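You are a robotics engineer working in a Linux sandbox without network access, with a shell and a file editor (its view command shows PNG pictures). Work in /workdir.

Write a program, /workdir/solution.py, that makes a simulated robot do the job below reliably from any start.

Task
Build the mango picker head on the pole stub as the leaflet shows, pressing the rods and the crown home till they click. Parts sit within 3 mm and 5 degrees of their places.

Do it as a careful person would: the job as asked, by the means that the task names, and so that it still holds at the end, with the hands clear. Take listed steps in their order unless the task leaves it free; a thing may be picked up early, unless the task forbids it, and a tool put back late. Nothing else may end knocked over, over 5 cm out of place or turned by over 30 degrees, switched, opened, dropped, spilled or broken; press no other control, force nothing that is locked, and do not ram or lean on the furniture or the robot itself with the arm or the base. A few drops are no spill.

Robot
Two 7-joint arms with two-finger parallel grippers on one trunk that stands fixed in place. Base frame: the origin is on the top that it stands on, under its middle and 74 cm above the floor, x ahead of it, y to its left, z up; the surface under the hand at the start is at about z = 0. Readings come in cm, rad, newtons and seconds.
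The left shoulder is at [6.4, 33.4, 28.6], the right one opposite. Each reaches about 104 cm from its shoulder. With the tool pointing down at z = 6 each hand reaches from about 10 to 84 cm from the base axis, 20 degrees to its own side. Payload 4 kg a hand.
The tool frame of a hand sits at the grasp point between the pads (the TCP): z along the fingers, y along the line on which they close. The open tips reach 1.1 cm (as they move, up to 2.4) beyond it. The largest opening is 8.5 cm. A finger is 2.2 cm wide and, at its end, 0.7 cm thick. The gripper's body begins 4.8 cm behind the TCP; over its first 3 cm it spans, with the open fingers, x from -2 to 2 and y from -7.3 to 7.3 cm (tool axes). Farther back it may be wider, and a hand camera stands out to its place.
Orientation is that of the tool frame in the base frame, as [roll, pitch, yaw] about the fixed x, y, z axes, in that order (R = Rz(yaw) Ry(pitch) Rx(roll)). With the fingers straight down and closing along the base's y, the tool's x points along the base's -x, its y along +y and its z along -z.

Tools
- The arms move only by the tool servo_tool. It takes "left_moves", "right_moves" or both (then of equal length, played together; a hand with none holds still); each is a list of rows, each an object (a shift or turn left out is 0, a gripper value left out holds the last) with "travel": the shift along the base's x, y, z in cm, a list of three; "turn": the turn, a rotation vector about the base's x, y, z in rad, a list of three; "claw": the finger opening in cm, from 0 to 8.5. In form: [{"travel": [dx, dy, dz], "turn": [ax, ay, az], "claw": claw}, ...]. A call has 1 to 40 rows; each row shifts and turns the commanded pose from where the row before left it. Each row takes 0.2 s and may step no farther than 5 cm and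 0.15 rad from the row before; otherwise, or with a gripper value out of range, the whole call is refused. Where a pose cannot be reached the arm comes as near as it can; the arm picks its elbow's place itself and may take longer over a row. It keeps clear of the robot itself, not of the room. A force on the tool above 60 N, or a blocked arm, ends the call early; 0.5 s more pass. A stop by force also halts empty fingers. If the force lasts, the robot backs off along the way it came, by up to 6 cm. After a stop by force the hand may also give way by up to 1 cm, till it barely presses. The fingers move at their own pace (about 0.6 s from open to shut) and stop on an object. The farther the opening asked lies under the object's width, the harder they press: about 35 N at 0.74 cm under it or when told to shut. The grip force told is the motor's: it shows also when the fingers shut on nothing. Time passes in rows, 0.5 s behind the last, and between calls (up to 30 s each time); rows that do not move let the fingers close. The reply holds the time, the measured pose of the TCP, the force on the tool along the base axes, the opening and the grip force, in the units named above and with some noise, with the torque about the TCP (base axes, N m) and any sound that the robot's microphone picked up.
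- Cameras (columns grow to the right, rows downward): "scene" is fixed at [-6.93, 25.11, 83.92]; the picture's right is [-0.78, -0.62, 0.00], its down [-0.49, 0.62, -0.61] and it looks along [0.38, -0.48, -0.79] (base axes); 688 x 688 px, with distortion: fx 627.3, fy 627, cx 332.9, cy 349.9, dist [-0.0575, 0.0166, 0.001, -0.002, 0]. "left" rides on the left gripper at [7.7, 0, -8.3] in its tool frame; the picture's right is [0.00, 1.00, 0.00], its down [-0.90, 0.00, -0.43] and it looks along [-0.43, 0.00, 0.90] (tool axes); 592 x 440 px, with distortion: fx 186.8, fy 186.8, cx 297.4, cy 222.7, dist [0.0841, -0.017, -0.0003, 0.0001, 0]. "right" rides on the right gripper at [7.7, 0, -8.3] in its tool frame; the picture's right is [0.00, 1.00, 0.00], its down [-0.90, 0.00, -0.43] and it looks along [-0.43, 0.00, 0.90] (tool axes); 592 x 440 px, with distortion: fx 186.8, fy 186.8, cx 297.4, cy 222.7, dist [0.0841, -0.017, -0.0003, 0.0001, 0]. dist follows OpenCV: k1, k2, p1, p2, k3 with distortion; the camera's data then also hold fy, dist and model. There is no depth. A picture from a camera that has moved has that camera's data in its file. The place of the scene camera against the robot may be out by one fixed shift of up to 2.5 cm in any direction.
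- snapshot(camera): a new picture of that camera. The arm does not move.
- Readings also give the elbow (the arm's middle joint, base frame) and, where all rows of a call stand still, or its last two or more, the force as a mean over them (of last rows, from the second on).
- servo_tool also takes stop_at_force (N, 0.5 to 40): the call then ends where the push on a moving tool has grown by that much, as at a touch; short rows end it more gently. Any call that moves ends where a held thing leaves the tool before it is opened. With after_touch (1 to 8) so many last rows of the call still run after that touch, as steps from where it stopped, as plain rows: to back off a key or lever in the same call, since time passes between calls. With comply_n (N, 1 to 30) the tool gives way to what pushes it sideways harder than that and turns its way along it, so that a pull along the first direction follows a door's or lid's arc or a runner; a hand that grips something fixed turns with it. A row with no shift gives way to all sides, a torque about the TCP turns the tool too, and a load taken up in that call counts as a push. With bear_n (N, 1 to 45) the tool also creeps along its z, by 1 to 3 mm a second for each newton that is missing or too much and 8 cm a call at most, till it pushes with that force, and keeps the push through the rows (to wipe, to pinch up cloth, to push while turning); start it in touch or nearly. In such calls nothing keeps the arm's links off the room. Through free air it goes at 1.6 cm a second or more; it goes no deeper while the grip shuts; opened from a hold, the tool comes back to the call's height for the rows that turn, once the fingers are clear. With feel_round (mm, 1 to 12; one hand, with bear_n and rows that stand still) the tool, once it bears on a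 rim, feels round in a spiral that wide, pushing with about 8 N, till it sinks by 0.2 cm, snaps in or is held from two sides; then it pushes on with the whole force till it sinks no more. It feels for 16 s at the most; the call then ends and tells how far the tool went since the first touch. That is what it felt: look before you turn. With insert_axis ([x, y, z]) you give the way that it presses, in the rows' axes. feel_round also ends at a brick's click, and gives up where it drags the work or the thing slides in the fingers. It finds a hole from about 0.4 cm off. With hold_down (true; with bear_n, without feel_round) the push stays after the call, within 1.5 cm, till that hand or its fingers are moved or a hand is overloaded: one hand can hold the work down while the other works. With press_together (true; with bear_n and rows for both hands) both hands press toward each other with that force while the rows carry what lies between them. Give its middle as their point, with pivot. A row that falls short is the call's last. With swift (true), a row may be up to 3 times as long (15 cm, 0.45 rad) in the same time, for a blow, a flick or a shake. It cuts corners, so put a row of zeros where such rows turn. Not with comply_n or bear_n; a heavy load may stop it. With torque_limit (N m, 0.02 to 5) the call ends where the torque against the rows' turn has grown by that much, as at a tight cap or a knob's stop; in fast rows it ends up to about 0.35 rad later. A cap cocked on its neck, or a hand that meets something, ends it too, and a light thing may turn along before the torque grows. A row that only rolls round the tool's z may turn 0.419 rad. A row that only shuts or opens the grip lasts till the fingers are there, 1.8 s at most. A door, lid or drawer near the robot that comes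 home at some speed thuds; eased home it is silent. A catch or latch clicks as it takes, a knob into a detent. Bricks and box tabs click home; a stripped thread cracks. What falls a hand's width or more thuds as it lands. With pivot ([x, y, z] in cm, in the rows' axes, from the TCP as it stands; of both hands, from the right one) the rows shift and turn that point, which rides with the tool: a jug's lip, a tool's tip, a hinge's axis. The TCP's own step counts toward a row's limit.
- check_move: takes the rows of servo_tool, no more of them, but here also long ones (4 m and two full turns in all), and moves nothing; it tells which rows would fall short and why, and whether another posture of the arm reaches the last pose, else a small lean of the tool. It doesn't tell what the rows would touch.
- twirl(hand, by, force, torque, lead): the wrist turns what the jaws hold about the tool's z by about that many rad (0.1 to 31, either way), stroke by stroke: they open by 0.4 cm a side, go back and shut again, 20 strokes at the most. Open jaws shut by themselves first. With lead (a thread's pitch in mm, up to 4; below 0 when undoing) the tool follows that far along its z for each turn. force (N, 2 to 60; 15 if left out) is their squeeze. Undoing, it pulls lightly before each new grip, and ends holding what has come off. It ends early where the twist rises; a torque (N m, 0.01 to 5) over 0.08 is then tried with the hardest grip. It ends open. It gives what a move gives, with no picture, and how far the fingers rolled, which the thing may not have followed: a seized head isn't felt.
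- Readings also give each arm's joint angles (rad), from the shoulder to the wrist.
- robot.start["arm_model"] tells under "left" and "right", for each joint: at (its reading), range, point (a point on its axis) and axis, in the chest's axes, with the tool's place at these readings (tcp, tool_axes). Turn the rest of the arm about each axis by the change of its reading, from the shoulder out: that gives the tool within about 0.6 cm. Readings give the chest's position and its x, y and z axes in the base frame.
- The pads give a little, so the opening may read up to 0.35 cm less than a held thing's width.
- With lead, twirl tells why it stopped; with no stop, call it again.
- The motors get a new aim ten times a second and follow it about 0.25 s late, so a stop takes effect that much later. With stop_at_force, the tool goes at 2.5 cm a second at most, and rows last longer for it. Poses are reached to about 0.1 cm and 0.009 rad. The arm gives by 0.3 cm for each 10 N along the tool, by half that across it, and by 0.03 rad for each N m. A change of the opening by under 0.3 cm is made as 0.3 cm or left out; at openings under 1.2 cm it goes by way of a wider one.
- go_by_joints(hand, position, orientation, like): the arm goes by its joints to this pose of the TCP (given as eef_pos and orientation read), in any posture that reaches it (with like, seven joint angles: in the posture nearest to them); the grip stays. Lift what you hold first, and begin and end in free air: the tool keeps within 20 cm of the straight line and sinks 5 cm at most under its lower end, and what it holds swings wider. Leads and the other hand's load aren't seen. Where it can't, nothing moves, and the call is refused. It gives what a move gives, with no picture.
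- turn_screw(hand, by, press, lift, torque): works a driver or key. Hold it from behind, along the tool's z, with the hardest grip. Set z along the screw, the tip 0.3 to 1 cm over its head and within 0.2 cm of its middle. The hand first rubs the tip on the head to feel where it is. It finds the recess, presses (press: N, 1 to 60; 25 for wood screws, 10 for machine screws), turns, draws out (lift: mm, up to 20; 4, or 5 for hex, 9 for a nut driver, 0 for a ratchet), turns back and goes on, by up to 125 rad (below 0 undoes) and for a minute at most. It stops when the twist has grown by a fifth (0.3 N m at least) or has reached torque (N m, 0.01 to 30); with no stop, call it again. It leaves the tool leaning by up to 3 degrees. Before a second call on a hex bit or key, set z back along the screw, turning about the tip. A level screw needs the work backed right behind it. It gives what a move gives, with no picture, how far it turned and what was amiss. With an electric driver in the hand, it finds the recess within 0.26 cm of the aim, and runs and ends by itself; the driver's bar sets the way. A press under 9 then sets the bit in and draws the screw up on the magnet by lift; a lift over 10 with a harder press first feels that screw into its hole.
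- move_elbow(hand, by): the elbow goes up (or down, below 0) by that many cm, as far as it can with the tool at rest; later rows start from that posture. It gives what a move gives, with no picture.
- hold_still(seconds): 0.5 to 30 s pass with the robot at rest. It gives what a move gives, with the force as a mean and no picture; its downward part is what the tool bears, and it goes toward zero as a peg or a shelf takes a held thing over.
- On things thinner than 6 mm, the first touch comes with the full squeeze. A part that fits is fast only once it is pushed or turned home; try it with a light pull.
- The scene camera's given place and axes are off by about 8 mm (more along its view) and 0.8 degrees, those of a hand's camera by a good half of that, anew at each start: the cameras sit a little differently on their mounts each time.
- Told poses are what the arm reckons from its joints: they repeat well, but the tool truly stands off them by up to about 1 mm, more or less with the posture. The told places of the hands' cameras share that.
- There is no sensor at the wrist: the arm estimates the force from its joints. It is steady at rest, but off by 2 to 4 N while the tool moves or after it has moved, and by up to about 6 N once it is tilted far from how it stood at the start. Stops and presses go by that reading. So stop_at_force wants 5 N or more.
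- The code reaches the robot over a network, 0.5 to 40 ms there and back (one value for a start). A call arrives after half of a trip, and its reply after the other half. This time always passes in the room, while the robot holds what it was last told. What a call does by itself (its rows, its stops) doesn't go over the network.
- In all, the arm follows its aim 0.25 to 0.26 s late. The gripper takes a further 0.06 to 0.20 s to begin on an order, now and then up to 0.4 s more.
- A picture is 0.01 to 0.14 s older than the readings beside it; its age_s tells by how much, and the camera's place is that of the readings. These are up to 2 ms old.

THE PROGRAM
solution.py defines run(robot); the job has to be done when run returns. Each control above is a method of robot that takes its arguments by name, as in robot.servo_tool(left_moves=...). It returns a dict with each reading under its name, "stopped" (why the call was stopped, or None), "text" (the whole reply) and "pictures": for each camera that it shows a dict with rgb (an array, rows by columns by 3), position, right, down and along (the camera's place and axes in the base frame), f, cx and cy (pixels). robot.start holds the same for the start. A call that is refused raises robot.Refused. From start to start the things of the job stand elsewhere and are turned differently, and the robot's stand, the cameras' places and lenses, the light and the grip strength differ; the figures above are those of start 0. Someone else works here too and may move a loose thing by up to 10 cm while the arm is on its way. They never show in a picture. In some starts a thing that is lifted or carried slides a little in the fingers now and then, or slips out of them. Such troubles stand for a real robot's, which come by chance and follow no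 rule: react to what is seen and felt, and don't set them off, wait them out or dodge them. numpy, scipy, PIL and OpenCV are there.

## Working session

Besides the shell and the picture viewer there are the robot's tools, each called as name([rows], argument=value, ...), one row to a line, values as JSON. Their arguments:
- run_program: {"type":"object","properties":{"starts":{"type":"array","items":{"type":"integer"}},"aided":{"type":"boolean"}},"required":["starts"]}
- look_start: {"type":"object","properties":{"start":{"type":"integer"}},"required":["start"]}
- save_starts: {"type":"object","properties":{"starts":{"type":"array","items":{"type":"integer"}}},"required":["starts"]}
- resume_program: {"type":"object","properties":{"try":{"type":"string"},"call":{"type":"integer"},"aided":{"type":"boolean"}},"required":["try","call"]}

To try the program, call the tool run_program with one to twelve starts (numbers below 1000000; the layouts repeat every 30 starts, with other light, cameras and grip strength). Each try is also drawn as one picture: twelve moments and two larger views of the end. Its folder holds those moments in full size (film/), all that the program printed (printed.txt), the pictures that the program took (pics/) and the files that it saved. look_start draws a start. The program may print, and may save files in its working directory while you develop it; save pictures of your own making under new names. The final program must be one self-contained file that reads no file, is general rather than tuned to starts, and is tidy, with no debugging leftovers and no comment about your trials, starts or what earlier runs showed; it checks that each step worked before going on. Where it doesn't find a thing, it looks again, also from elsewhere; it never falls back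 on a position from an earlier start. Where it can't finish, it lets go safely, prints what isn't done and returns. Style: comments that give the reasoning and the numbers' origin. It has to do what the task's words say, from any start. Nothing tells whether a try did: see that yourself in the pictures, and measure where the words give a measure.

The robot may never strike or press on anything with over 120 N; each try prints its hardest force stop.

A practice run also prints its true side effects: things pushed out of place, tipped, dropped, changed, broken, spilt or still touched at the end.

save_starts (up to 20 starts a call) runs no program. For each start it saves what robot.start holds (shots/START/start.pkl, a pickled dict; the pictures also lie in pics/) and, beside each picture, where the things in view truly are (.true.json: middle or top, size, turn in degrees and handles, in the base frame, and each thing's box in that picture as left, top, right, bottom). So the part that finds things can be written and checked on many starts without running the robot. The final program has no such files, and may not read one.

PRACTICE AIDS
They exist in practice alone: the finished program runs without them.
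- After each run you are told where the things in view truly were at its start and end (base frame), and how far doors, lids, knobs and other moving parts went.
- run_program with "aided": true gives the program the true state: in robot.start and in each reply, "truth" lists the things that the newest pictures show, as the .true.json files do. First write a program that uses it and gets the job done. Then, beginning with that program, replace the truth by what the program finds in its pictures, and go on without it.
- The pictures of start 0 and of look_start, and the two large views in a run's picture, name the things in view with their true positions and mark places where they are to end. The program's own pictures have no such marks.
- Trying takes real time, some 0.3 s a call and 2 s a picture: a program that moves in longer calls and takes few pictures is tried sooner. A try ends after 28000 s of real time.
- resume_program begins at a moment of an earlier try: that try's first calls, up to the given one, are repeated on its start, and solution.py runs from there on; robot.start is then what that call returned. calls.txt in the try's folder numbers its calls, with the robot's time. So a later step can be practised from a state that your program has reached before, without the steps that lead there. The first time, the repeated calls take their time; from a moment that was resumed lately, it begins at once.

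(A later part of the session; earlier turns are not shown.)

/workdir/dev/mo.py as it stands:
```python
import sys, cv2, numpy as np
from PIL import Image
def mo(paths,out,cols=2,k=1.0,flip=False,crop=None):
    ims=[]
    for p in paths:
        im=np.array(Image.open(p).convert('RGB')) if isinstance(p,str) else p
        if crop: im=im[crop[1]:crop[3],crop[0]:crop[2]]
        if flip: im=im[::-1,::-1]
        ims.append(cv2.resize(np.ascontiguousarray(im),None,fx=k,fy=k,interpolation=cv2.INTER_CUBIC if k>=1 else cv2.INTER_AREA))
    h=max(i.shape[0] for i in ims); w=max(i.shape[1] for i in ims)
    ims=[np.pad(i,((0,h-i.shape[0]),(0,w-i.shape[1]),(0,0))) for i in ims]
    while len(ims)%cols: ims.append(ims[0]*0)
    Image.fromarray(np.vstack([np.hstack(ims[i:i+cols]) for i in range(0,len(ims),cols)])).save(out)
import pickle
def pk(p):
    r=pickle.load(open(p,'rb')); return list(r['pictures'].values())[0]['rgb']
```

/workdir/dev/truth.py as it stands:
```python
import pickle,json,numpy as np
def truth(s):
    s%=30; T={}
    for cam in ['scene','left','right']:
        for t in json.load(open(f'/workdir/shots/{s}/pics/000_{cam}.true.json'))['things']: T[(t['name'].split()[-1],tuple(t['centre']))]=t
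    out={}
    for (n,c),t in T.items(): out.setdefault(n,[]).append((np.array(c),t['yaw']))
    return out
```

View /workdir/runs/031_start18/film.png

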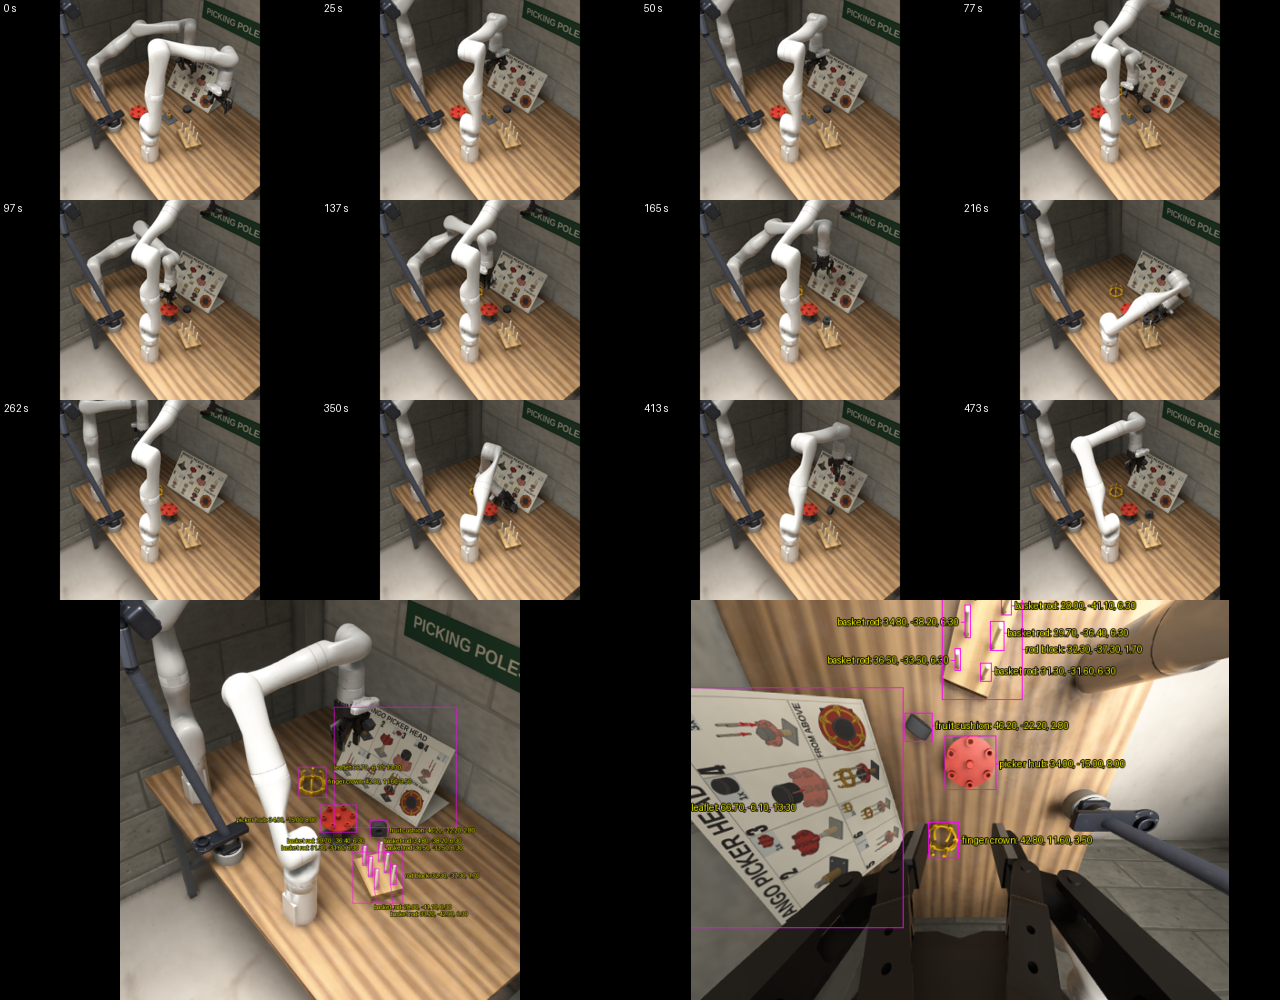

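```bash
cd /workdir/runs/031_start3; awk '/INJECT drop of hub/{f=1} f' log.txt | grep -v "PIC\|fit crown\|fit rod block\|refresh\|fit cushion\|^   #\|^found\|TRUTH" | cut -c1-250 | head -40; echo ......; grep -n -B12 -A6 "31.1, 11.1" log.txt | grep -v "PIC\|fit crown\|fit rod block\|refresh\|fit cushion"| cut -c1-250; ls pics | head -3; cat /workdir/dev/lib.py; cat /workdir/dev/t_lie.py
```

```text
!! INJECT drop of hub at row 2/12 #37
  TROUBLE in set_in: INJECTED: the held thing left the tool
Mishap with the hub: INJECTED: the held thing left the tool
> recover  #38
> search hub #39
  fallen hub in 4 24.4s: [32.86, 13.36, 6.79] yaw -154.2 lean 143.9 | err [0.63, 0.7, 1.06] dyaw 28.8 tilt 40 z [-4.1, 10.6]
    cands 52 [(0.45, [31.8, 12.0, 4.4], 145), (0.45, [31.7, 12.0, 4.4], 144), (0.45, [31.7, 12.0, 4.4], 144), (0.45, [31.7, 12.0, 4.4], 144), (0.45, [31.7, 12.0, 4.3], 144), (0.45, [31.7, 12.0, 4.3], 144)]
> take hub  #48
> choose hub  #48
  chose left pitch 2.24
  fit hub q0.18 [33.03, 13.38, 6.79] yaw 26.4 lean 143.9 moved [0.18, 0.02, 0.0] | err [0.83, 0.7, 1.06] dyaw 29.4 tilt 40 z [-4.1, 10.6]
> search hub #51
  fallen hub in 4 21.9s: [32.9, 13.37, 6.79] yaw -25.7 lean 142.9 | err [0.63, 0.69, 1.09] dyaw -22.7 tilt 40 z [-4.1, 10.6]
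    cands 52 [(0.49, [31.7, 12.0, 4.4], 143), (0.49, [31.7, 12.0, 4.4], 143), (0.49, [31.7, 12.0, 4.4], 143), (0.49, [31.7, 12.0, 4.3], 143), (0.49, [31.7, 12.0, 4.3], 143), (0.48, [31.7, 12.0, 4.4], 143)]
> choose hub  #60
  chose left pitch 2.24
  fit hub q0.20 [32.95, 13.37, 6.79] yaw 36.2 lean 142.9 moved [0.06, -0.0, 0.0] | err [0.74, 0.64, 1.09] dyaw -20.8 tilt 40 z [-4.1, 10.6]
> search hub #63
  fallen hub in 4 17.3s: [32.88, 13.4, 6.93] yaw 77.6 lean 143.8 | err [0.68, 0.72, 1.21] dyaw 20.6 tilt 40 z [-4.1, 10.6]
    cands 52 [(0.49, [31.8, 12.0, 4.5], 144), (0.48, [31.8, 12.0, 4.5], 144), (0.48, [31.8, 12.0, 4.5], 144), (0.48, [31.8, 12.0, 4.5], 144), (0.48, [31.8, 12.0, 4.5], 143), (0.48, [31.8, 12.0, 4.5], 143)]
> choose hub  #73
  chose left pitch 2.24
  fit hub q0.20 [32.9, 13.34, 6.93] yaw 17.9 lean 143.8 moved [0.02, -0.06, 0.0] | err [0.71, 0.65, 1.21] dyaw 20.9 tilt 40 z [-4.1, 10.6]
> search hub #76
  fallen hub in 4 18.7s: [32.89, 13.37, 6.77] yaw 146.5 lean 142.4 | err [0.62, 0.66, 1.1] dyaw 29.5 tilt 40 z [-4.1, 10.6]
    cands 52 [(0.49, [31.7, 12.0, 4.5], 143), (0.48, [31.8, 12.0, 4.5], 144), (0.48, [31.7, 12.0, 4.5], 143), (0.48, [31.7, 12.0, 4.5], 143), (0.48, [31.7, 12.0, 4.5], 143), (0.48, [31.7, 12.0, 4.5], 143)]
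> choose hub  #85
  chose left pitch 2.24
  fit hub q0.20 [32.91, 13.37, 6.77] yaw 27.9 lean 142.4 moved [0.02, -0.01, 0.0] | err [0.67, 0.63, 1.1] dyaw -29.1 tilt 40 z [-4.1, 10.6]
> search hub #88
  fallen hub in 4 20.4s: [32.89, 13.39, 6.78] yaw -4.5 lean 142.7 | err [0.64, 0.68, 1.09] dyaw -1.5 tilt 40 z [-4.1, 10.6]
    cands 52 [(0.49, [31.8, 12.0, 4.4], 144), (0.49, [31.8, 12.0, 4.4], 143), (0.49, [31.7, 12.0, 4.4], 143), (0.49, [31.7, 12.0, 4.4], 143), (0.49, [31.7, 12.0, 4.4], 143), (0.49, [31.7, 12.0, 4.4], 143)]
> choose hub  #97
  chose left pitch 2.24
  fit hub q0.19 [32.89, 13.41, 6.78] yaw 53.7 lean 142.7 moved [0.0, 0.03, 0.0] | err [0.59, 0.75, 1.09] dyaw -3.3 tilt 40 z [-4.1, 10.6]
> search hub #100
  fallen hub in 4 20.1s: [32.86, 13.4, 6.78] yaw -60.1 lean 142.7 | err [0.63, 0.68, 1.09] dyaw 2.9 tilt 40 z [-4.1, 10.6]
    cands 52 [(0.49, [31.7, 12.0, 4.4], 143), (0.49, [31.7, 12.0, 4.4], 143), (0.49, [31.7, 12.0, 4.4], 143), (0.49, [31.7, 12.0, 4.4], 143), (0.49, [31.7, 12.0, 4.4], 143), (0.49, [31.7, 12.0, 4.4], 143)]
> choose hub  #110
  chose left pitch 2.24
......
423-   #200 t675 l servo 8  p[35.87, 13.31, 31.98] F[1.0, -0.8, -1.0] w5.4/0.1 el[7.1, 24.19, 69.7] q3 1.18 q7 -0.66  
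425-   #202 t678 l servo 12  p[33.82, 8.18, 31.94] F[-0.4, 0.0, -0.1] w5.4/0.0 el[8.0, 24.71, 69.8] q3 0.84 q7 0.53  
427-   #204 t682 l servo 17  p[27.48, 11.73, 31.98] F[-1.6, -0.1, 0.2] w5.4/0.0 el[6.51, 33.79, 70.71] q3 0.58 q7 2.30  
432-  fallen hub in 4 26.8s: [29.9, 9.64, 0.71] yaw 170.4 lean 38.0 | err [-0.04, -0.22, -0.23] dyaw -6.6 tilt 40 z [-4.1, 10.6]
433-    cands 52 [(0.48, [31.8, 12.0, 4.5], 144), (0.48, [31.8, 12.0, 4.5], 144), (0.48, [31.8, 12.0, 4.5], 144), (0.48, [31.8, 12.0, 4.5], 143), (0.48, [31.8, 12.0, 4.5], 143), (0.47, [31.8, 12.0, 4.5], 144)]
434-  TRUTH hub [31.1, 11.3, 3.3] yaw 117.0 tilt 40 [-4.1, 10.6]
435:found hub: ([31.1, 11.1, 3.1], 38)  | err [-0.04, -0.22, -0.23] dyaw -6.6 tilt 40 z [-4.1, 10.6
436-> choose hub  #205
437-  chose left pitch 0.0
438-   #206 t712 l servo 1 {'claw': 3.4} p[27.5, 11.76, 31.98] F[-1.6, -0.2, 0.1] w3.38/0.0 el[6.51, 33.79, 70.71] q3 0.59 q7 2.30  
439-   #207 t721 l servo 40  p[34.97, 15.89, 17.03] F[-1.7, -0.3, -0.3] w3.38/0.1 el[27.9, 10.09, 56.3] q3 1.22 q7 -1.04  
440-   #208 t722 l servo 3  p[35.08, 16.01, 11.15] F[-1.6, -0.4, -0.9] w3.38/0.0 el[31.6, 9.71, 52.59] q3 1.16 q7 -0.98  
000_left.json
000_left.png
000_right.json
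import sys,pickle,json,glob,time; sys.path.insert(0,'/workdir/dev')
import os
for _n in ('p1_shapes','p2_vision','p3_motion','p4_task'):
    if os.path.exists(f'/workdir/dev/{_n}.py'): exec(compile(open(f'/workdir/dev/{_n}.py').read(),_n,'exec'))
from truth import truth
from mo import mo,pk
from PIL import Image
np.set_printoptions(precision=3,suppress=True,linewidth=160)
def tool_of(pic):
    R=Rotation.from_matrix(np.c_[pic['right'],pic['down'],pic['along']]).as_matrix()
    C=np.c_[[0,1,0],unit(np.array([-.9023,0,-.4311])),unit(np.array([-.4311,0,.9023]))]
    Rt=R@C.T; return Pose(np.array(pic['position'])-Rt@[7.68,0,-8.37],Rt)
def view_of(pic,cam,w=8.5):
    v=View(pic,cam,tool_of(pic),w); v.rgb=pic['rgb']; return v
def load(png,cam,w=8.5):
    pic=json.load(open(png[:-4]+'.json')); pic['rgb']=np.array(Image.open(png).convert('RGB')); return view_of(pic,cam,w)
def draw(v,things,k=3,margin=15,others=(),full=False):
    uv=[];wt=[]
    for t in things:
        m=Match(v,t,1.5,others); uv.append(v.project(t.pose(m.local))); wt.append(m.weights)
    uv=np.vstack(uv); wt=np.concatenate(wt)
    if len(uv)==0 or full: lo,hi=np.array([0,0]),v.size
    else: lo=np.maximum(uv.min(0)-margin,0).astype(int); hi=(uv.max(0)+margin).astype(int)
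    im=cv2.resize(v.rgb[lo[1]:hi[1],lo[0]:hi[0]],None,fx=k,fy=k,interpolation=cv2.INTER_CUBIC)
    for a,w in zip(uv,wt): cv2.circle(im,tuple(np.round(((a-lo+.5)*k-.5)).astype(int).tolist()),1,(0,255,0) if w>.2 else (0,120,255),-1)
    return im
import re
def replay(run):
    """views of a logged run, by picture number"""
    out={}; files=sorted(glob.glob(f'/workdir/runs/{run}/pics/*.png')); files=[f for f in files if not os.path.basename(f).startswith('000_')]
    logs=[l for l in open(f'/workdir/runs/{run}/log.txt') if l.startswith('  PIC')]
    woods={}
    def get(n):
        l=logs[n-1]; m=re.match(r'  PIC (\d+) #\d+ (\w+) w ([\d.-]+) mount (\[.*?\]) tool (\[.*?\]) (\[.*?\])',l)
        cam=Camera(); cam.mount=np.array(eval(m[4])); f=files[n-1]; assert m[2] in f,(f,l)
        if m[2] not in woods:
            c0=Camera(); load([x for x in files if m[2] in x][0],c0).colours; woods[m[2]]=c0.wood
        cam.wood=woods[m[2]]
        pic=json.load(open(f[:-4]+'.json')); pic['rgb']=np.array(Image.open(f).convert('RGB'))
        v=View(pic,cam,Pose(eval(m[5]),rot(eval(m[6]))),float(m[3])); v.rgb=pic['rgb']; v.file=f
        return v
    return get
exec(open('/workdir/dev/lib.py').read())
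class Fake: pass
def make_job(s,nrods=0):
    rb=Fake(); rb.start=pickle.load(open(f'/workdir/shots/{s}/start.pkl','rb')); job=Job(rb); T=truth(s)
    for n,part in (('crown',CROWN),('block',BLOCK),('leaflet',LEAFLET)):
        if n in T: job.note(Thing(part,None),upright(T[n][0][0]*(1,1,0),np.radians(T[n][0][1])))
    stub=None
    for f in sorted(glob.glob(f'/workdir/runs/01[1-5]_start{s}/log.txt')):
        m=re.findall(r'cal q[\d.]+ (\[.*?\]) yaw ([-\d.]+)',open(f).read())
        if m: stub=upright(eval(m[-1][0]),np.radians(float(m[-1][1])))
    if stub is None or not job.first(BLOCK): return None
    job.note(Thing(STUB,None),stub); job.stubs={a:stub for a in job.arms}
    job.stock={Thing(ROD,job.first(BLOCK).pose@Pose(h)):h for h in BLOCK_HOLES[nrods+1:]}; job.scene+=job.stock
    job.arm=job.arms[1]
    job.head=Thing(make_hub(),job.seat(STEPS[0][1])); job.scene.append(job.head)
    for part,place in STEPS[1:2+nrods]: job.head.part.add(part,place)
    return job
def why(job,arm,tool,opening,things,rise):
    st=max(arm.strain(tool),arm.strain(tool.shifted(Z*rise))); own,g=job.room(arm,tool,opening,things)
    r=[]
    if arm.strain(tool)>=1: r.append('S'+str(np.round(arm.posture(tool)[3:],1)))
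    elif st>=1: r.append('R'+str(np.round(arm.posture(tool.shifted(Z*rise))[3:],1)))
    if own<0: r.append(f'own{own:.1f}')
    if g.min()<.05: r.append((['table']+[t.part.name for t in things])[g.argmin()]+f'{g.min():.1f}')
    return ' '.join(r) or 'OK'
if __name__=='__main__' and sys.argv[0].endswith('t_lie.py'):
    job=make_job(3,0)
    for nm,a,b in (('table',(25.4,-17.4,.4),(25.4,-6.4,.4)),):
      for e0,e1 in ((a,b),(b,a)):
        th=Thing(ROD,None); job.note(th,Pose(e0,swing(Z,unit(np.array(e1)-e0))))
        for pitch in (0.6,0.8,1.0,1.25,1.5):
            g=grips(th,pitch)[0]
            for arm in job.arms:
                ends=[why(job,arm,job.seat(STEPS[2][1])@t@g,1.8,job.things(th),3.4) for t in turns(ROD)]
                print(e1,pitch,arm.side,'|',why(job,arm,th.pose@g,2.4,job.things(th),13),'| free',job.free_way(arm,th,th.pose@g),'| seat ok',ends.count('OK'))
        job.scene.remove(th)
```

```bash
cd /workdir/dev; cat p2_vision.py
```

```text
# ------------------------------------------------------------------ vision

def sample(image, uv):
    """The image at sub-pixel places; uv is rows x columns x 2."""
    uv = uv.astype(np.float32)
    return cv2.remap(image, uv[..., 0], uv[..., 1], cv2.INTER_LINEAR, borderMode=cv2.BORDER_REPLICATE)


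def ramp(values, low, high):
    return np.clip((values - low) / (high - low), 0, 1)


class Camera:
    """What is learnt about one hand camera while working."""

    def __init__(self):
        self.mount = np.zeros(6)  # true minus told pose: shift and turn in the camera's axes
        self.wood = None  # the table's colour, which stands in for a white balance


class View:
    """One picture, with the gripper as it stood then."""

    def __init__(self, picture, camera, tool, opening):
        self.camera, self.tool = camera, tool
        axes = np.c_[picture["right"], picture["down"], picture["along"]]
        self.told = Pose(picture["position"], Rotation.from_matrix(axes).as_matrix())
        self.focal = np.array([picture["f"], picture.get("fy", picture["f"])])
        self.centre = np.array([picture["cx"], picture["cy"]])
        self.dist = np.array(picture.get("dist", np.zeros(5)))
        self.gripper = Thing(gripper_shape(opening), tool)
        rgb = picture["rgb"].astype(np.float32)
        self.size = np.array(rgb.shape[1::-1])
        # Roots even out the grain between dark and bright; colour counts for more than shading.
        r, g, b = np.sqrt(cv2.GaussianBlur(rgb, (0, 0), 0.6) + 10).transpose(2, 0, 1)
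        self.features = np.dstack([(r + g + b) / 3, 2 * (r - g), 1.5 * (b - g)])
        r, g, b = np.log(cv2.GaussianBlur(rgb, (0, 0), 0.8) + 8).transpose(2, 0, 1)
        self.tones = np.dstack([g, r + b - 2 * g, b - r])  # brightness, red against yellow, coolness
        self.blue = b
        self._colours = None

    def pose(self, mount=None):
        mount = self.camera.mount if mount is None else mount
        return self.told @ Pose(mount[:3], rot(mount[3:]))

    def project(self, points, mount=None):
        local = self.pose(mount).inv()(points)
        x, y = np.clip(local[:, :2] / np.maximum(local[:, 2:], 1e-3), -50, 50).T
        k1, k2, p1, p2, k3 = self.dist
        r2 = np.minimum(x * x + y * y, 4)  # the lens polynomial folds back outside the picture
        gain = 1 + r2 * (k1 + r2 * (k2 + r2 * k3))
        return np.c_[x * gain + 2 * p1 * x * y + p2 * (r2 + 2 * x * x),
                     y * gain + 2 * p2 * x * y + p1 * (r2 + 2 * y * y)] * self.focal + self.centre

    def shows(self, uv):
        return ((uv > 3) & (uv < self.size - 4)).all(1)

    @property
    def colours(self):
        """Maps from 0 to 1 of the parts' colours, and "clear" where the gripper is not in the way.

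        The limits lie between the tones measured on the parts and on the
        table, in logarithms relative to the table.
        """
        if self._colours is None:
            upper = self.tones[:250].reshape(-1, 3)[::7]  # the rows that the gripper leaves free
            if self.camera.wood is None:
                self.camera.wood = np.median(upper[upper[:, 2] < np.percentile(upper[:, 2], 60)], axis=0)
            woody = norm(upper[:, 1:] - self.camera.wood[1:]) < 0.15
            exposure = np.median(upper[woody, 0]) if woody.sum() > 500 else self.camera.wood[0]
            light, redness, cool = (self.tones - np.r_[exposure, self.camera.wood[1:]]).transpose(2, 0, 1)
            grey = ramp(cool, 0.15, 0.32) * (1 - ramp(np.abs(redness), 0.2, 0.3))
            pale = ramp(light / 3 - redness, 0.04, 0.14) * (1 - ramp(-redness, 0.2, 0.3)) * (1 - grey)
            # A rod is a bright line under 13 pixels wide; wood grain stands out by less than 0.2 in blue.
            thin = cv2.morphologyEx(self.blue, cv2.MORPH_TOPHAT, np.ones((13, 13), np.uint8))
            self._colours = {
                "red": ramp(redness, 0.15, 0.3), "yellow": ramp(-redness, 0.2, 0.4), "grey": grey, "pale": pale,
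                "dark": grey * ramp(-light, 0, 0.2), "paper": grey * ramp(light, -0.1, 0.1),
                "steel": grey * ramp(thin, 0.2, 0.45), "clear": np.ones_like(grey)}
            self._colours = {name: image.astype(np.float32) for name, image in self._colours.items()}
            self.ignore(self.gripper)
        return self._colours

    def ignore(self, thing):
        """Leaves the pixels that show the thing, and 8 more all round, out of the search by colour."""
        columns, rows = np.meshgrid(np.arange(0, self.size[0], 4), np.arange(0, self.size[1], 4))
        rays = np.c_[(np.c_[columns.ravel(), rows.ravel()] - self.centre) / self.focal, np.ones(rows.size)]
        covered = thing.hides(self.pose()(150 * rays), self.pose().p).reshape(rows.shape)
        covered = cv2.dilate(covered.astype(np.uint8), np.ones((5, 5), np.uint8))
        self.colours["clear"] *= 1 - cv2.resize(covered, tuple(self.size), interpolation=cv2.INTER_NEAREST)


def colour_at(views, colour, points, least=1):
    """The mean of a colour at the points over the views that show them; less where fewer than least do."""
    total, seen = 0, 0
    for view in views:
        uv = view.project(points)
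        u, v = np.clip(uv + 0.5, 0, view.size - 1).astype(int).T
        weight = view.shows(uv) * view.colours["clear"][v, u]
        total, seen = total + weight * view.colours[colour][v, u], seen + weight
    return total / np.maximum(seen, least)


def colour_search(part, views, centre, span):
    """The best three poses, with their scores, of a part that stands on the table within span of centre.

    The pictures are mapped onto level planes at the probes' heights, so that
    moving the part is a mere shift of those maps. What no picture shows adds nothing.
    """
    cell, pad = 0.5, int(2 * (part.radius + 8))
    size = 2 * int(span / cell) + 1
    steps = (np.arange(size + 2 * pad) - size // 2 - pad) * cell
    xs, ys = np.meshgrid(centre[0] + steps, centre[1] + steps, indexing="ij")
    planes = {}

    def plane(colour, z):
        if (colour, z) not in planes:
            points = np.c_[xs.ravel(), ys.ravel(), np.full(xs.size, z)]
            planes[colour, z] = colour_at(views, colour, points).reshape(xs.shape)
        return planes[colour, z]

    yaws = np.arange(0, part.period - 1e-6, min(0.2, 1.2 / part.radius)) if part.period else [0.0]
    scores = np.zeros((len(yaws), size, size), np.float32)
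    for score, yaw in zip(scores, yaws):
        for colour, points, weight in part.probes:
            for x, y, z in upright((0, 0, 0), yaw)(points):
                i, j = pad + round(x / cell), pad + round(y / cell)
                score += weight / len(points) * plane(colour, round(2 * z) / 2)[i:i + size, j:j + size]
    best, found = scores.max(0), []
    for _ in range(3):
        i, j = np.unravel_index(best.argmax(), best.shape)
        place = np.array([xs[pad + i, 0], ys[0, pad + j], 0])
        found.append((float(best[i, j]), upright(place, yaws[scores[:, i, j].argmax()])))
        best[max(i - 8, 0):i + 9, max(j - 8, 0):j + 9] = -9
    return found


class Match:
    """The picture's edges that lie within window pixels of a thing's outline."""

    def __init__(self, view, thing, window, others=(), visible=None):
        self.view, self.part = view, thing.part
        eye = view.pose().p
        local, tangents = thing.part.outline(thing.pose.inv()(eye))
        points = thing.pose(local)
        uv = view.project(points)
        if visible is None:
            visible = view.shows(uv)
            for blocker in (view.gripper, thing, *others):
                if visible.any():
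                    visible[visible] = ~blocker.hides(points[visible], eye)
        self.visible, self.local, uv = visible, local[visible], uv[visible]
        along = unit(view.project(points[visible] + 0.01 * tangents[visible] @ thing.pose.R.T) - uv)
        self.normals = np.c_[-along[:, 1], along[:, 0]]
        self.uv, self.weights, self.quality = uv, np.zeros(len(uv)), 0.0
        if len(uv) < 8:
            return
        offsets = np.arange(-window - 1.5, window + 1.6, 0.5)
        across = uv[:, None] + offsets[None, :, None] * self.normals[:, None]
        profile = sum(sample(view.features, across + k * along[:, None]) for k in (-1, 0, 1)) / 3
        step, offsets = norm(profile[:, 4:] - profile[:, :-4]), offsets[3:-3]
        before, here, after = step[:, :-2], step[:, 1:-1], step[:, 2:]
        merit = ((here > before) & (here >= after)) * here * np.exp(-(offsets / window) ** 2)
        pick = np.arange(len(uv)), merit.argmax(1)
        a, b, c = before[pick], here[pick], after[pick]
        offset = offsets[pick[1]] + np.clip(0.25 * (a - c) / np.minimum(a - 2 * b + c, -1e-6), -0.5, 0.5)
        self.uv = uv + offset[:, None] * self.normals
        self.weights = (merit[pick] > 0) * ramp(b, 0.35, 1.85)  # grain alone stays under 0.35
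        self.quality = float(np.mean(np.minimum(2.5 * self.weights, 1) * np.exp(-offset ** 2)))

    def misfit(self, pose, mount=None):
        return ((self.view.project(pose(self.local), mount) - self.uv) * self.normals).sum(1)


def robust_solve(residuals, weights, x, scale):
    """One reweighted Gauss-Newton step; x counts in standard deviations of its prior."""
    r = residuals(x)
    jacobian = np.array([(residuals(x + 1e-3 * e) - r) / 1e-3 for e in np.eye(len(x))]).T
    step = np.zeros(len(x))
    for _ in range(4):
        w = weights / (1 + ((r + jacobian @ step) / scale) ** 2)
        step = -np.linalg.solve(jacobian.T @ (jacobian * w[:, None]) + np.eye(len(x)), jacobian.T @ (w * r) + x)
    return x + step


ON_TABLE = (2, 2, 0, 0, 0, 0.3)  # spreads of shift and turn for a part that stands on a known level
WIDE = (8, 6, 4, 3, 2, 1.5)  # search windows in pixels, step by step
SURE = 0.25  # share of a near thing's outline that must lie on edges; chance gives under 0.2


def fit(thing, views, spread, windows, others=(), axes=None, pivot=None):
    """The pose at which the thing's outline lies on the edges, and the share of the outline found.

    spread says how far it may be off, along and about the axes through pivot.
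    """
    axes = np.eye(3) if axes is None else axes
    pivot = thing.middle if pivot is None else pivot
    free = np.diag(np.array(spread, float))[:, np.array(spread) > 0]

    def pose(x):
        twist = free @ x
        return thing.pose.turned(axes @ twist[3:], pivot).shifted(axes @ twist[:3])

    x, visible = np.zeros(free.shape[1]), [None] * len(views)
    for k, window in enumerate((*windows, 1.5)):
        if k == len(windows) - 2:
            visible = [None] * len(views)
        moved = Thing(thing.part, pose(x))
        matches = [Match(view, moved, window, others, seen) for view, seen in zip(views, visible)]
        visible = [match.visible for match in matches]
        weights = np.concatenate([match.weights for match in matches])
        if k == len(windows) or len(weights) < 8:
            break
        x = robust_solve(lambda x: np.concatenate([match.misfit(pose(x)) for match in matches]),
                         weights, x, 0.3 * window)
    return moved.pose, sum(match.quality * len(match.weights) for match in matches) / max(len(weights), 1)


def find(part, views, centre, span, others=(), spread=ON_TABLE):
    """The pose of a part that stands on the table within span of centre, or None.

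    A true match has a colour score over 0.55 and 30 % of its outline on edges
    even from afar; wood grain and the leaflet's drawings fall short in one of the two.
    """
    best, best_merit = None, 0
    for score, start in colour_search(part, views, centre, span):
        if score < 0.4 or any(other.distance(start(Z * part.height / 2)[None])[0] < 0 for other in others):
            continue
        # Colour tells nothing of the hub's turn, so the outline is tried every 15 degrees.
        for turn in np.arange(4 if part is HUB else 1) * SIXTH / 4:
            pose, quality = fit(Thing(part, start @ upright((0, 0, 0), turn)), views, spread, WIDE, others)
            if quality > 0.2 and score + 2 * quality > max(best_merit, 1.1):
                best, best_merit = pose, score + 2 * quality
    return best


def distinct(part, poses, count):
    """The first count of the poses that differ in place or lean."""
    kept, middle = [], Z * part.height / 2
    for pose in poses:
        if all(norm(pose(middle) - old(middle)) > 1.5 or pose.axis @ old.axis < 0.95 for old in kept):
            kept.append(pose)
        if len(kept) == count:
            break
    return kept


def colour_guesses(part, views, centre, span, others):
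    """Poses of a part in any attitude that its colour suggests, the likeliest first.

    Random points that have the colour from several sides seed random poses,
    the best of which then climb to the best agreement with the probes.
    """
    rng, middle = np.random.default_rng(0), Z * part.height / 2
    colour, marks, _ = part.probes[0]
    points = rng.uniform((-span, -span, 0), (span, span, 1), (10 ** 6, 3)) + centre * (1, 1, 0)
    points[:, 2] = 28 * points[:, 2] ** 2  # up to the top of the head, and densest on the table
    strength = colour_at(views, colour, points, 2)
    seeds = points[np.argsort(-strength)[:min(np.sum(strength > 0.4), 20000)]]
    for other in others:
        seeds = seeds[other.distance(seeds) > 0.15] if len(seeds) else seeds
    if not len(seeds):
        return []

    def score(R, middles):
        total = 0
        for colour, probes, weight in part.probes:
            points = (probes - middle) @ R.transpose(0, 2, 1) + middles[:, None]
            values = colour_at(views, colour, points.reshape(-1, 3), 2).reshape(len(R), -1)
            total = total + weight * (values * (points[..., 2] > -0.3)).mean(1)
        return total

    def ranked(R, middles, least):
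        scores = score(R, middles)
        return (Pose(middles[k] - R[k] @ middle, R[k]) for k in np.argsort(-scores)[:1000] if scores[k] > least)

    R = Rotation.random(20000, 0).as_matrix()
    if part in (ROD, CUSHION):  # their outlines are the same either way up
        R[R[:, 2, 2] < 0, :, 1:] *= -1
    middles = rng.choice(seeds, len(R)) - (R @ (rng.choice(marks, len(R)) - middle)[..., None])[..., 0]
    starts = distinct(part, ranked(R, middles, -9), 60)
    R, middles = np.array([pose.R for pose in starts]), np.array([pose(middle) for pose in starts])
    for step in np.geomspace(1, 0.1, 12):
        noise = rng.normal(0, step, (len(R), 30, 6)) * (np.arange(30) > 0)[:, None]  # the first of 30 stays put
        R = rot(0.2 * noise[..., 3:].reshape(-1, 3)) @ np.repeat(R, 30, 0)
        middles = (middles[:, None] + noise[..., :3]).reshape(-1, 3)
        best = 30 * np.arange(len(starts)) + score(R, middles).reshape(-1, 30).argmax(1)
        R, middles = R[best], middles[best]
    guesses = distinct(part, ranked(R, middles, 0.3), 12)
    if part is ROD:  # of a standing rod only the top is bright
        tops = seeds[seeds[:, 2] > ROD_LENGTH - 0.5]
        guesses += distinct(part, (Pose(top - Z * ROD_LENGTH) for top in tops[:1000]), 8)
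    if part is CUSHION and guesses:  # its dark blot tells little of which way it has rolled
        rolled = Pose(R=rot(Y * PI / 2)) @ Pose(-middle)
        guesses += [upright(guesses[0](middle), yaw) @ rolled for yaw in np.arange(8) * PI / 8]
    return guesses


def settled(part, pose):
    """The pose laid exactly on the table if it nearly is so: a rod along it, another part on its foot or its top."""
    ends = pose([0 * Z, part.height * Z])
    if part is ROD and np.abs(ends[:, 2] - part.radius).max() < 0.3:
        return Pose(np.r_[pose.p[:2], part.radius], swing(pose.axis, unit(pose.axis * (1, 1, 0))) @ pose.R)
    if part is not ROD and ends[:, 2].min() < 0.8 and norm(pose.axis[:2]) < 0.12:
        foot = np.r_[ends.mean(0)[:2], part.height * (pose.axis[2] < 0)]
        return Pose(foot, swing(pose.axis, Z * np.sign(pose.axis[2])) @ pose.R)
    return pose


def hole_seen(pose, views):
    """Above 0 if the cushion's hole is seen where that pose has it, below 0 if a plain face is seen there."""
    matches = [Match(view, Thing(HOLE, pose), 1.5) for view in views if unit(pose.p - view.pose().p) @ pose.axis > 0.6]
    return sum(match.quality - SURE for match in matches if match.visible.all())


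def find_fallen(part, views, centre, span, others, hints=()):
    """The pose of a part that may lie anyhow, also on other things, or None. Hints are poses worth trying."""
    best, best_merit = None, 0.4
    for guess in [*hints, *colour_guesses(part, views, centre, span, others)]:
        for turn in np.arange(4 if part is HUB else 1) * SIXTH / 4:
            start = guess @ upright((0, 0, 0), turn)
            spread = (1, 1, 1, 0.2, 0.2, 0.2 * bool(part.period))
            pose, quality = fit(Thing(part, start), views, spread, WIDE, others, axes=start.R)
            # A mere coincidence of edges does not hold from every side, or it floats, or lies in something else.
            matches = [Match(view, Thing(part, pose), 1.5, others) for view in views]
            shares = [match.quality for match in matches if match.visible.mean() > 0.2]
            points = placed(pose, part.balls)
            gaps = np.min([points[:, 2]] + [other.distance(points[:, :3]) for other in others], axis=0)
            rests = (gaps - points[:, 3]).min() < 0.6 and np.median(gaps) > 0.15
            if len(shares) >= 2 and rests and (quality + min(shares)) / 2 > best_merit:
                best, best_merit = settled(part, pose), (quality + min(shares)) / 2
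    if best and part is CUSHION:  # on its side it shows neither face well; then the hints decide
        best = max(part.either_way(best),
                   key=lambda pose: hole_seen(pose, views) + sum(0.1 * pose.axis @ hint.axis for hint in hints))
    return best


def calibrate(camera, matches, stub, others):
    """Solves for the camera's mount from the stub's edges as seen from several sides.

    Returns the stub's pose and the share of its outline found in the worst view.
    """
    first = upright(stub.p * (1, 1, 0), stub.yaw)
    spread = np.array([0.5, 0.5, 0.8, 0.01, 0.01, 0.01, 2, 2, 0.1, 0.1])  # of the mount as told, then of the stub

    def unpack(x):
        x = x * spread
        return x[:6], first.turned(Z * x[9], first.p).shifted(x[6:9])

    def residuals(x):
        mount, pose = unpack(x)
        return np.concatenate([match.misfit(pose, mount) for match in matches])

    x = np.zeros(10)
    for scale in (20, 3, 1, 0.6, 0.45, 0.45):
        x = robust_solve(residuals, np.concatenate([match.weights for match in matches]), x, scale)
        camera.mount, stub = unpack(x)
        if scale <= 1:
            matches = [Match(match.view, Thing(STUB, stub), 1.5, others) for match in matches]
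    return stub, min(match.quality for match in matches)
```

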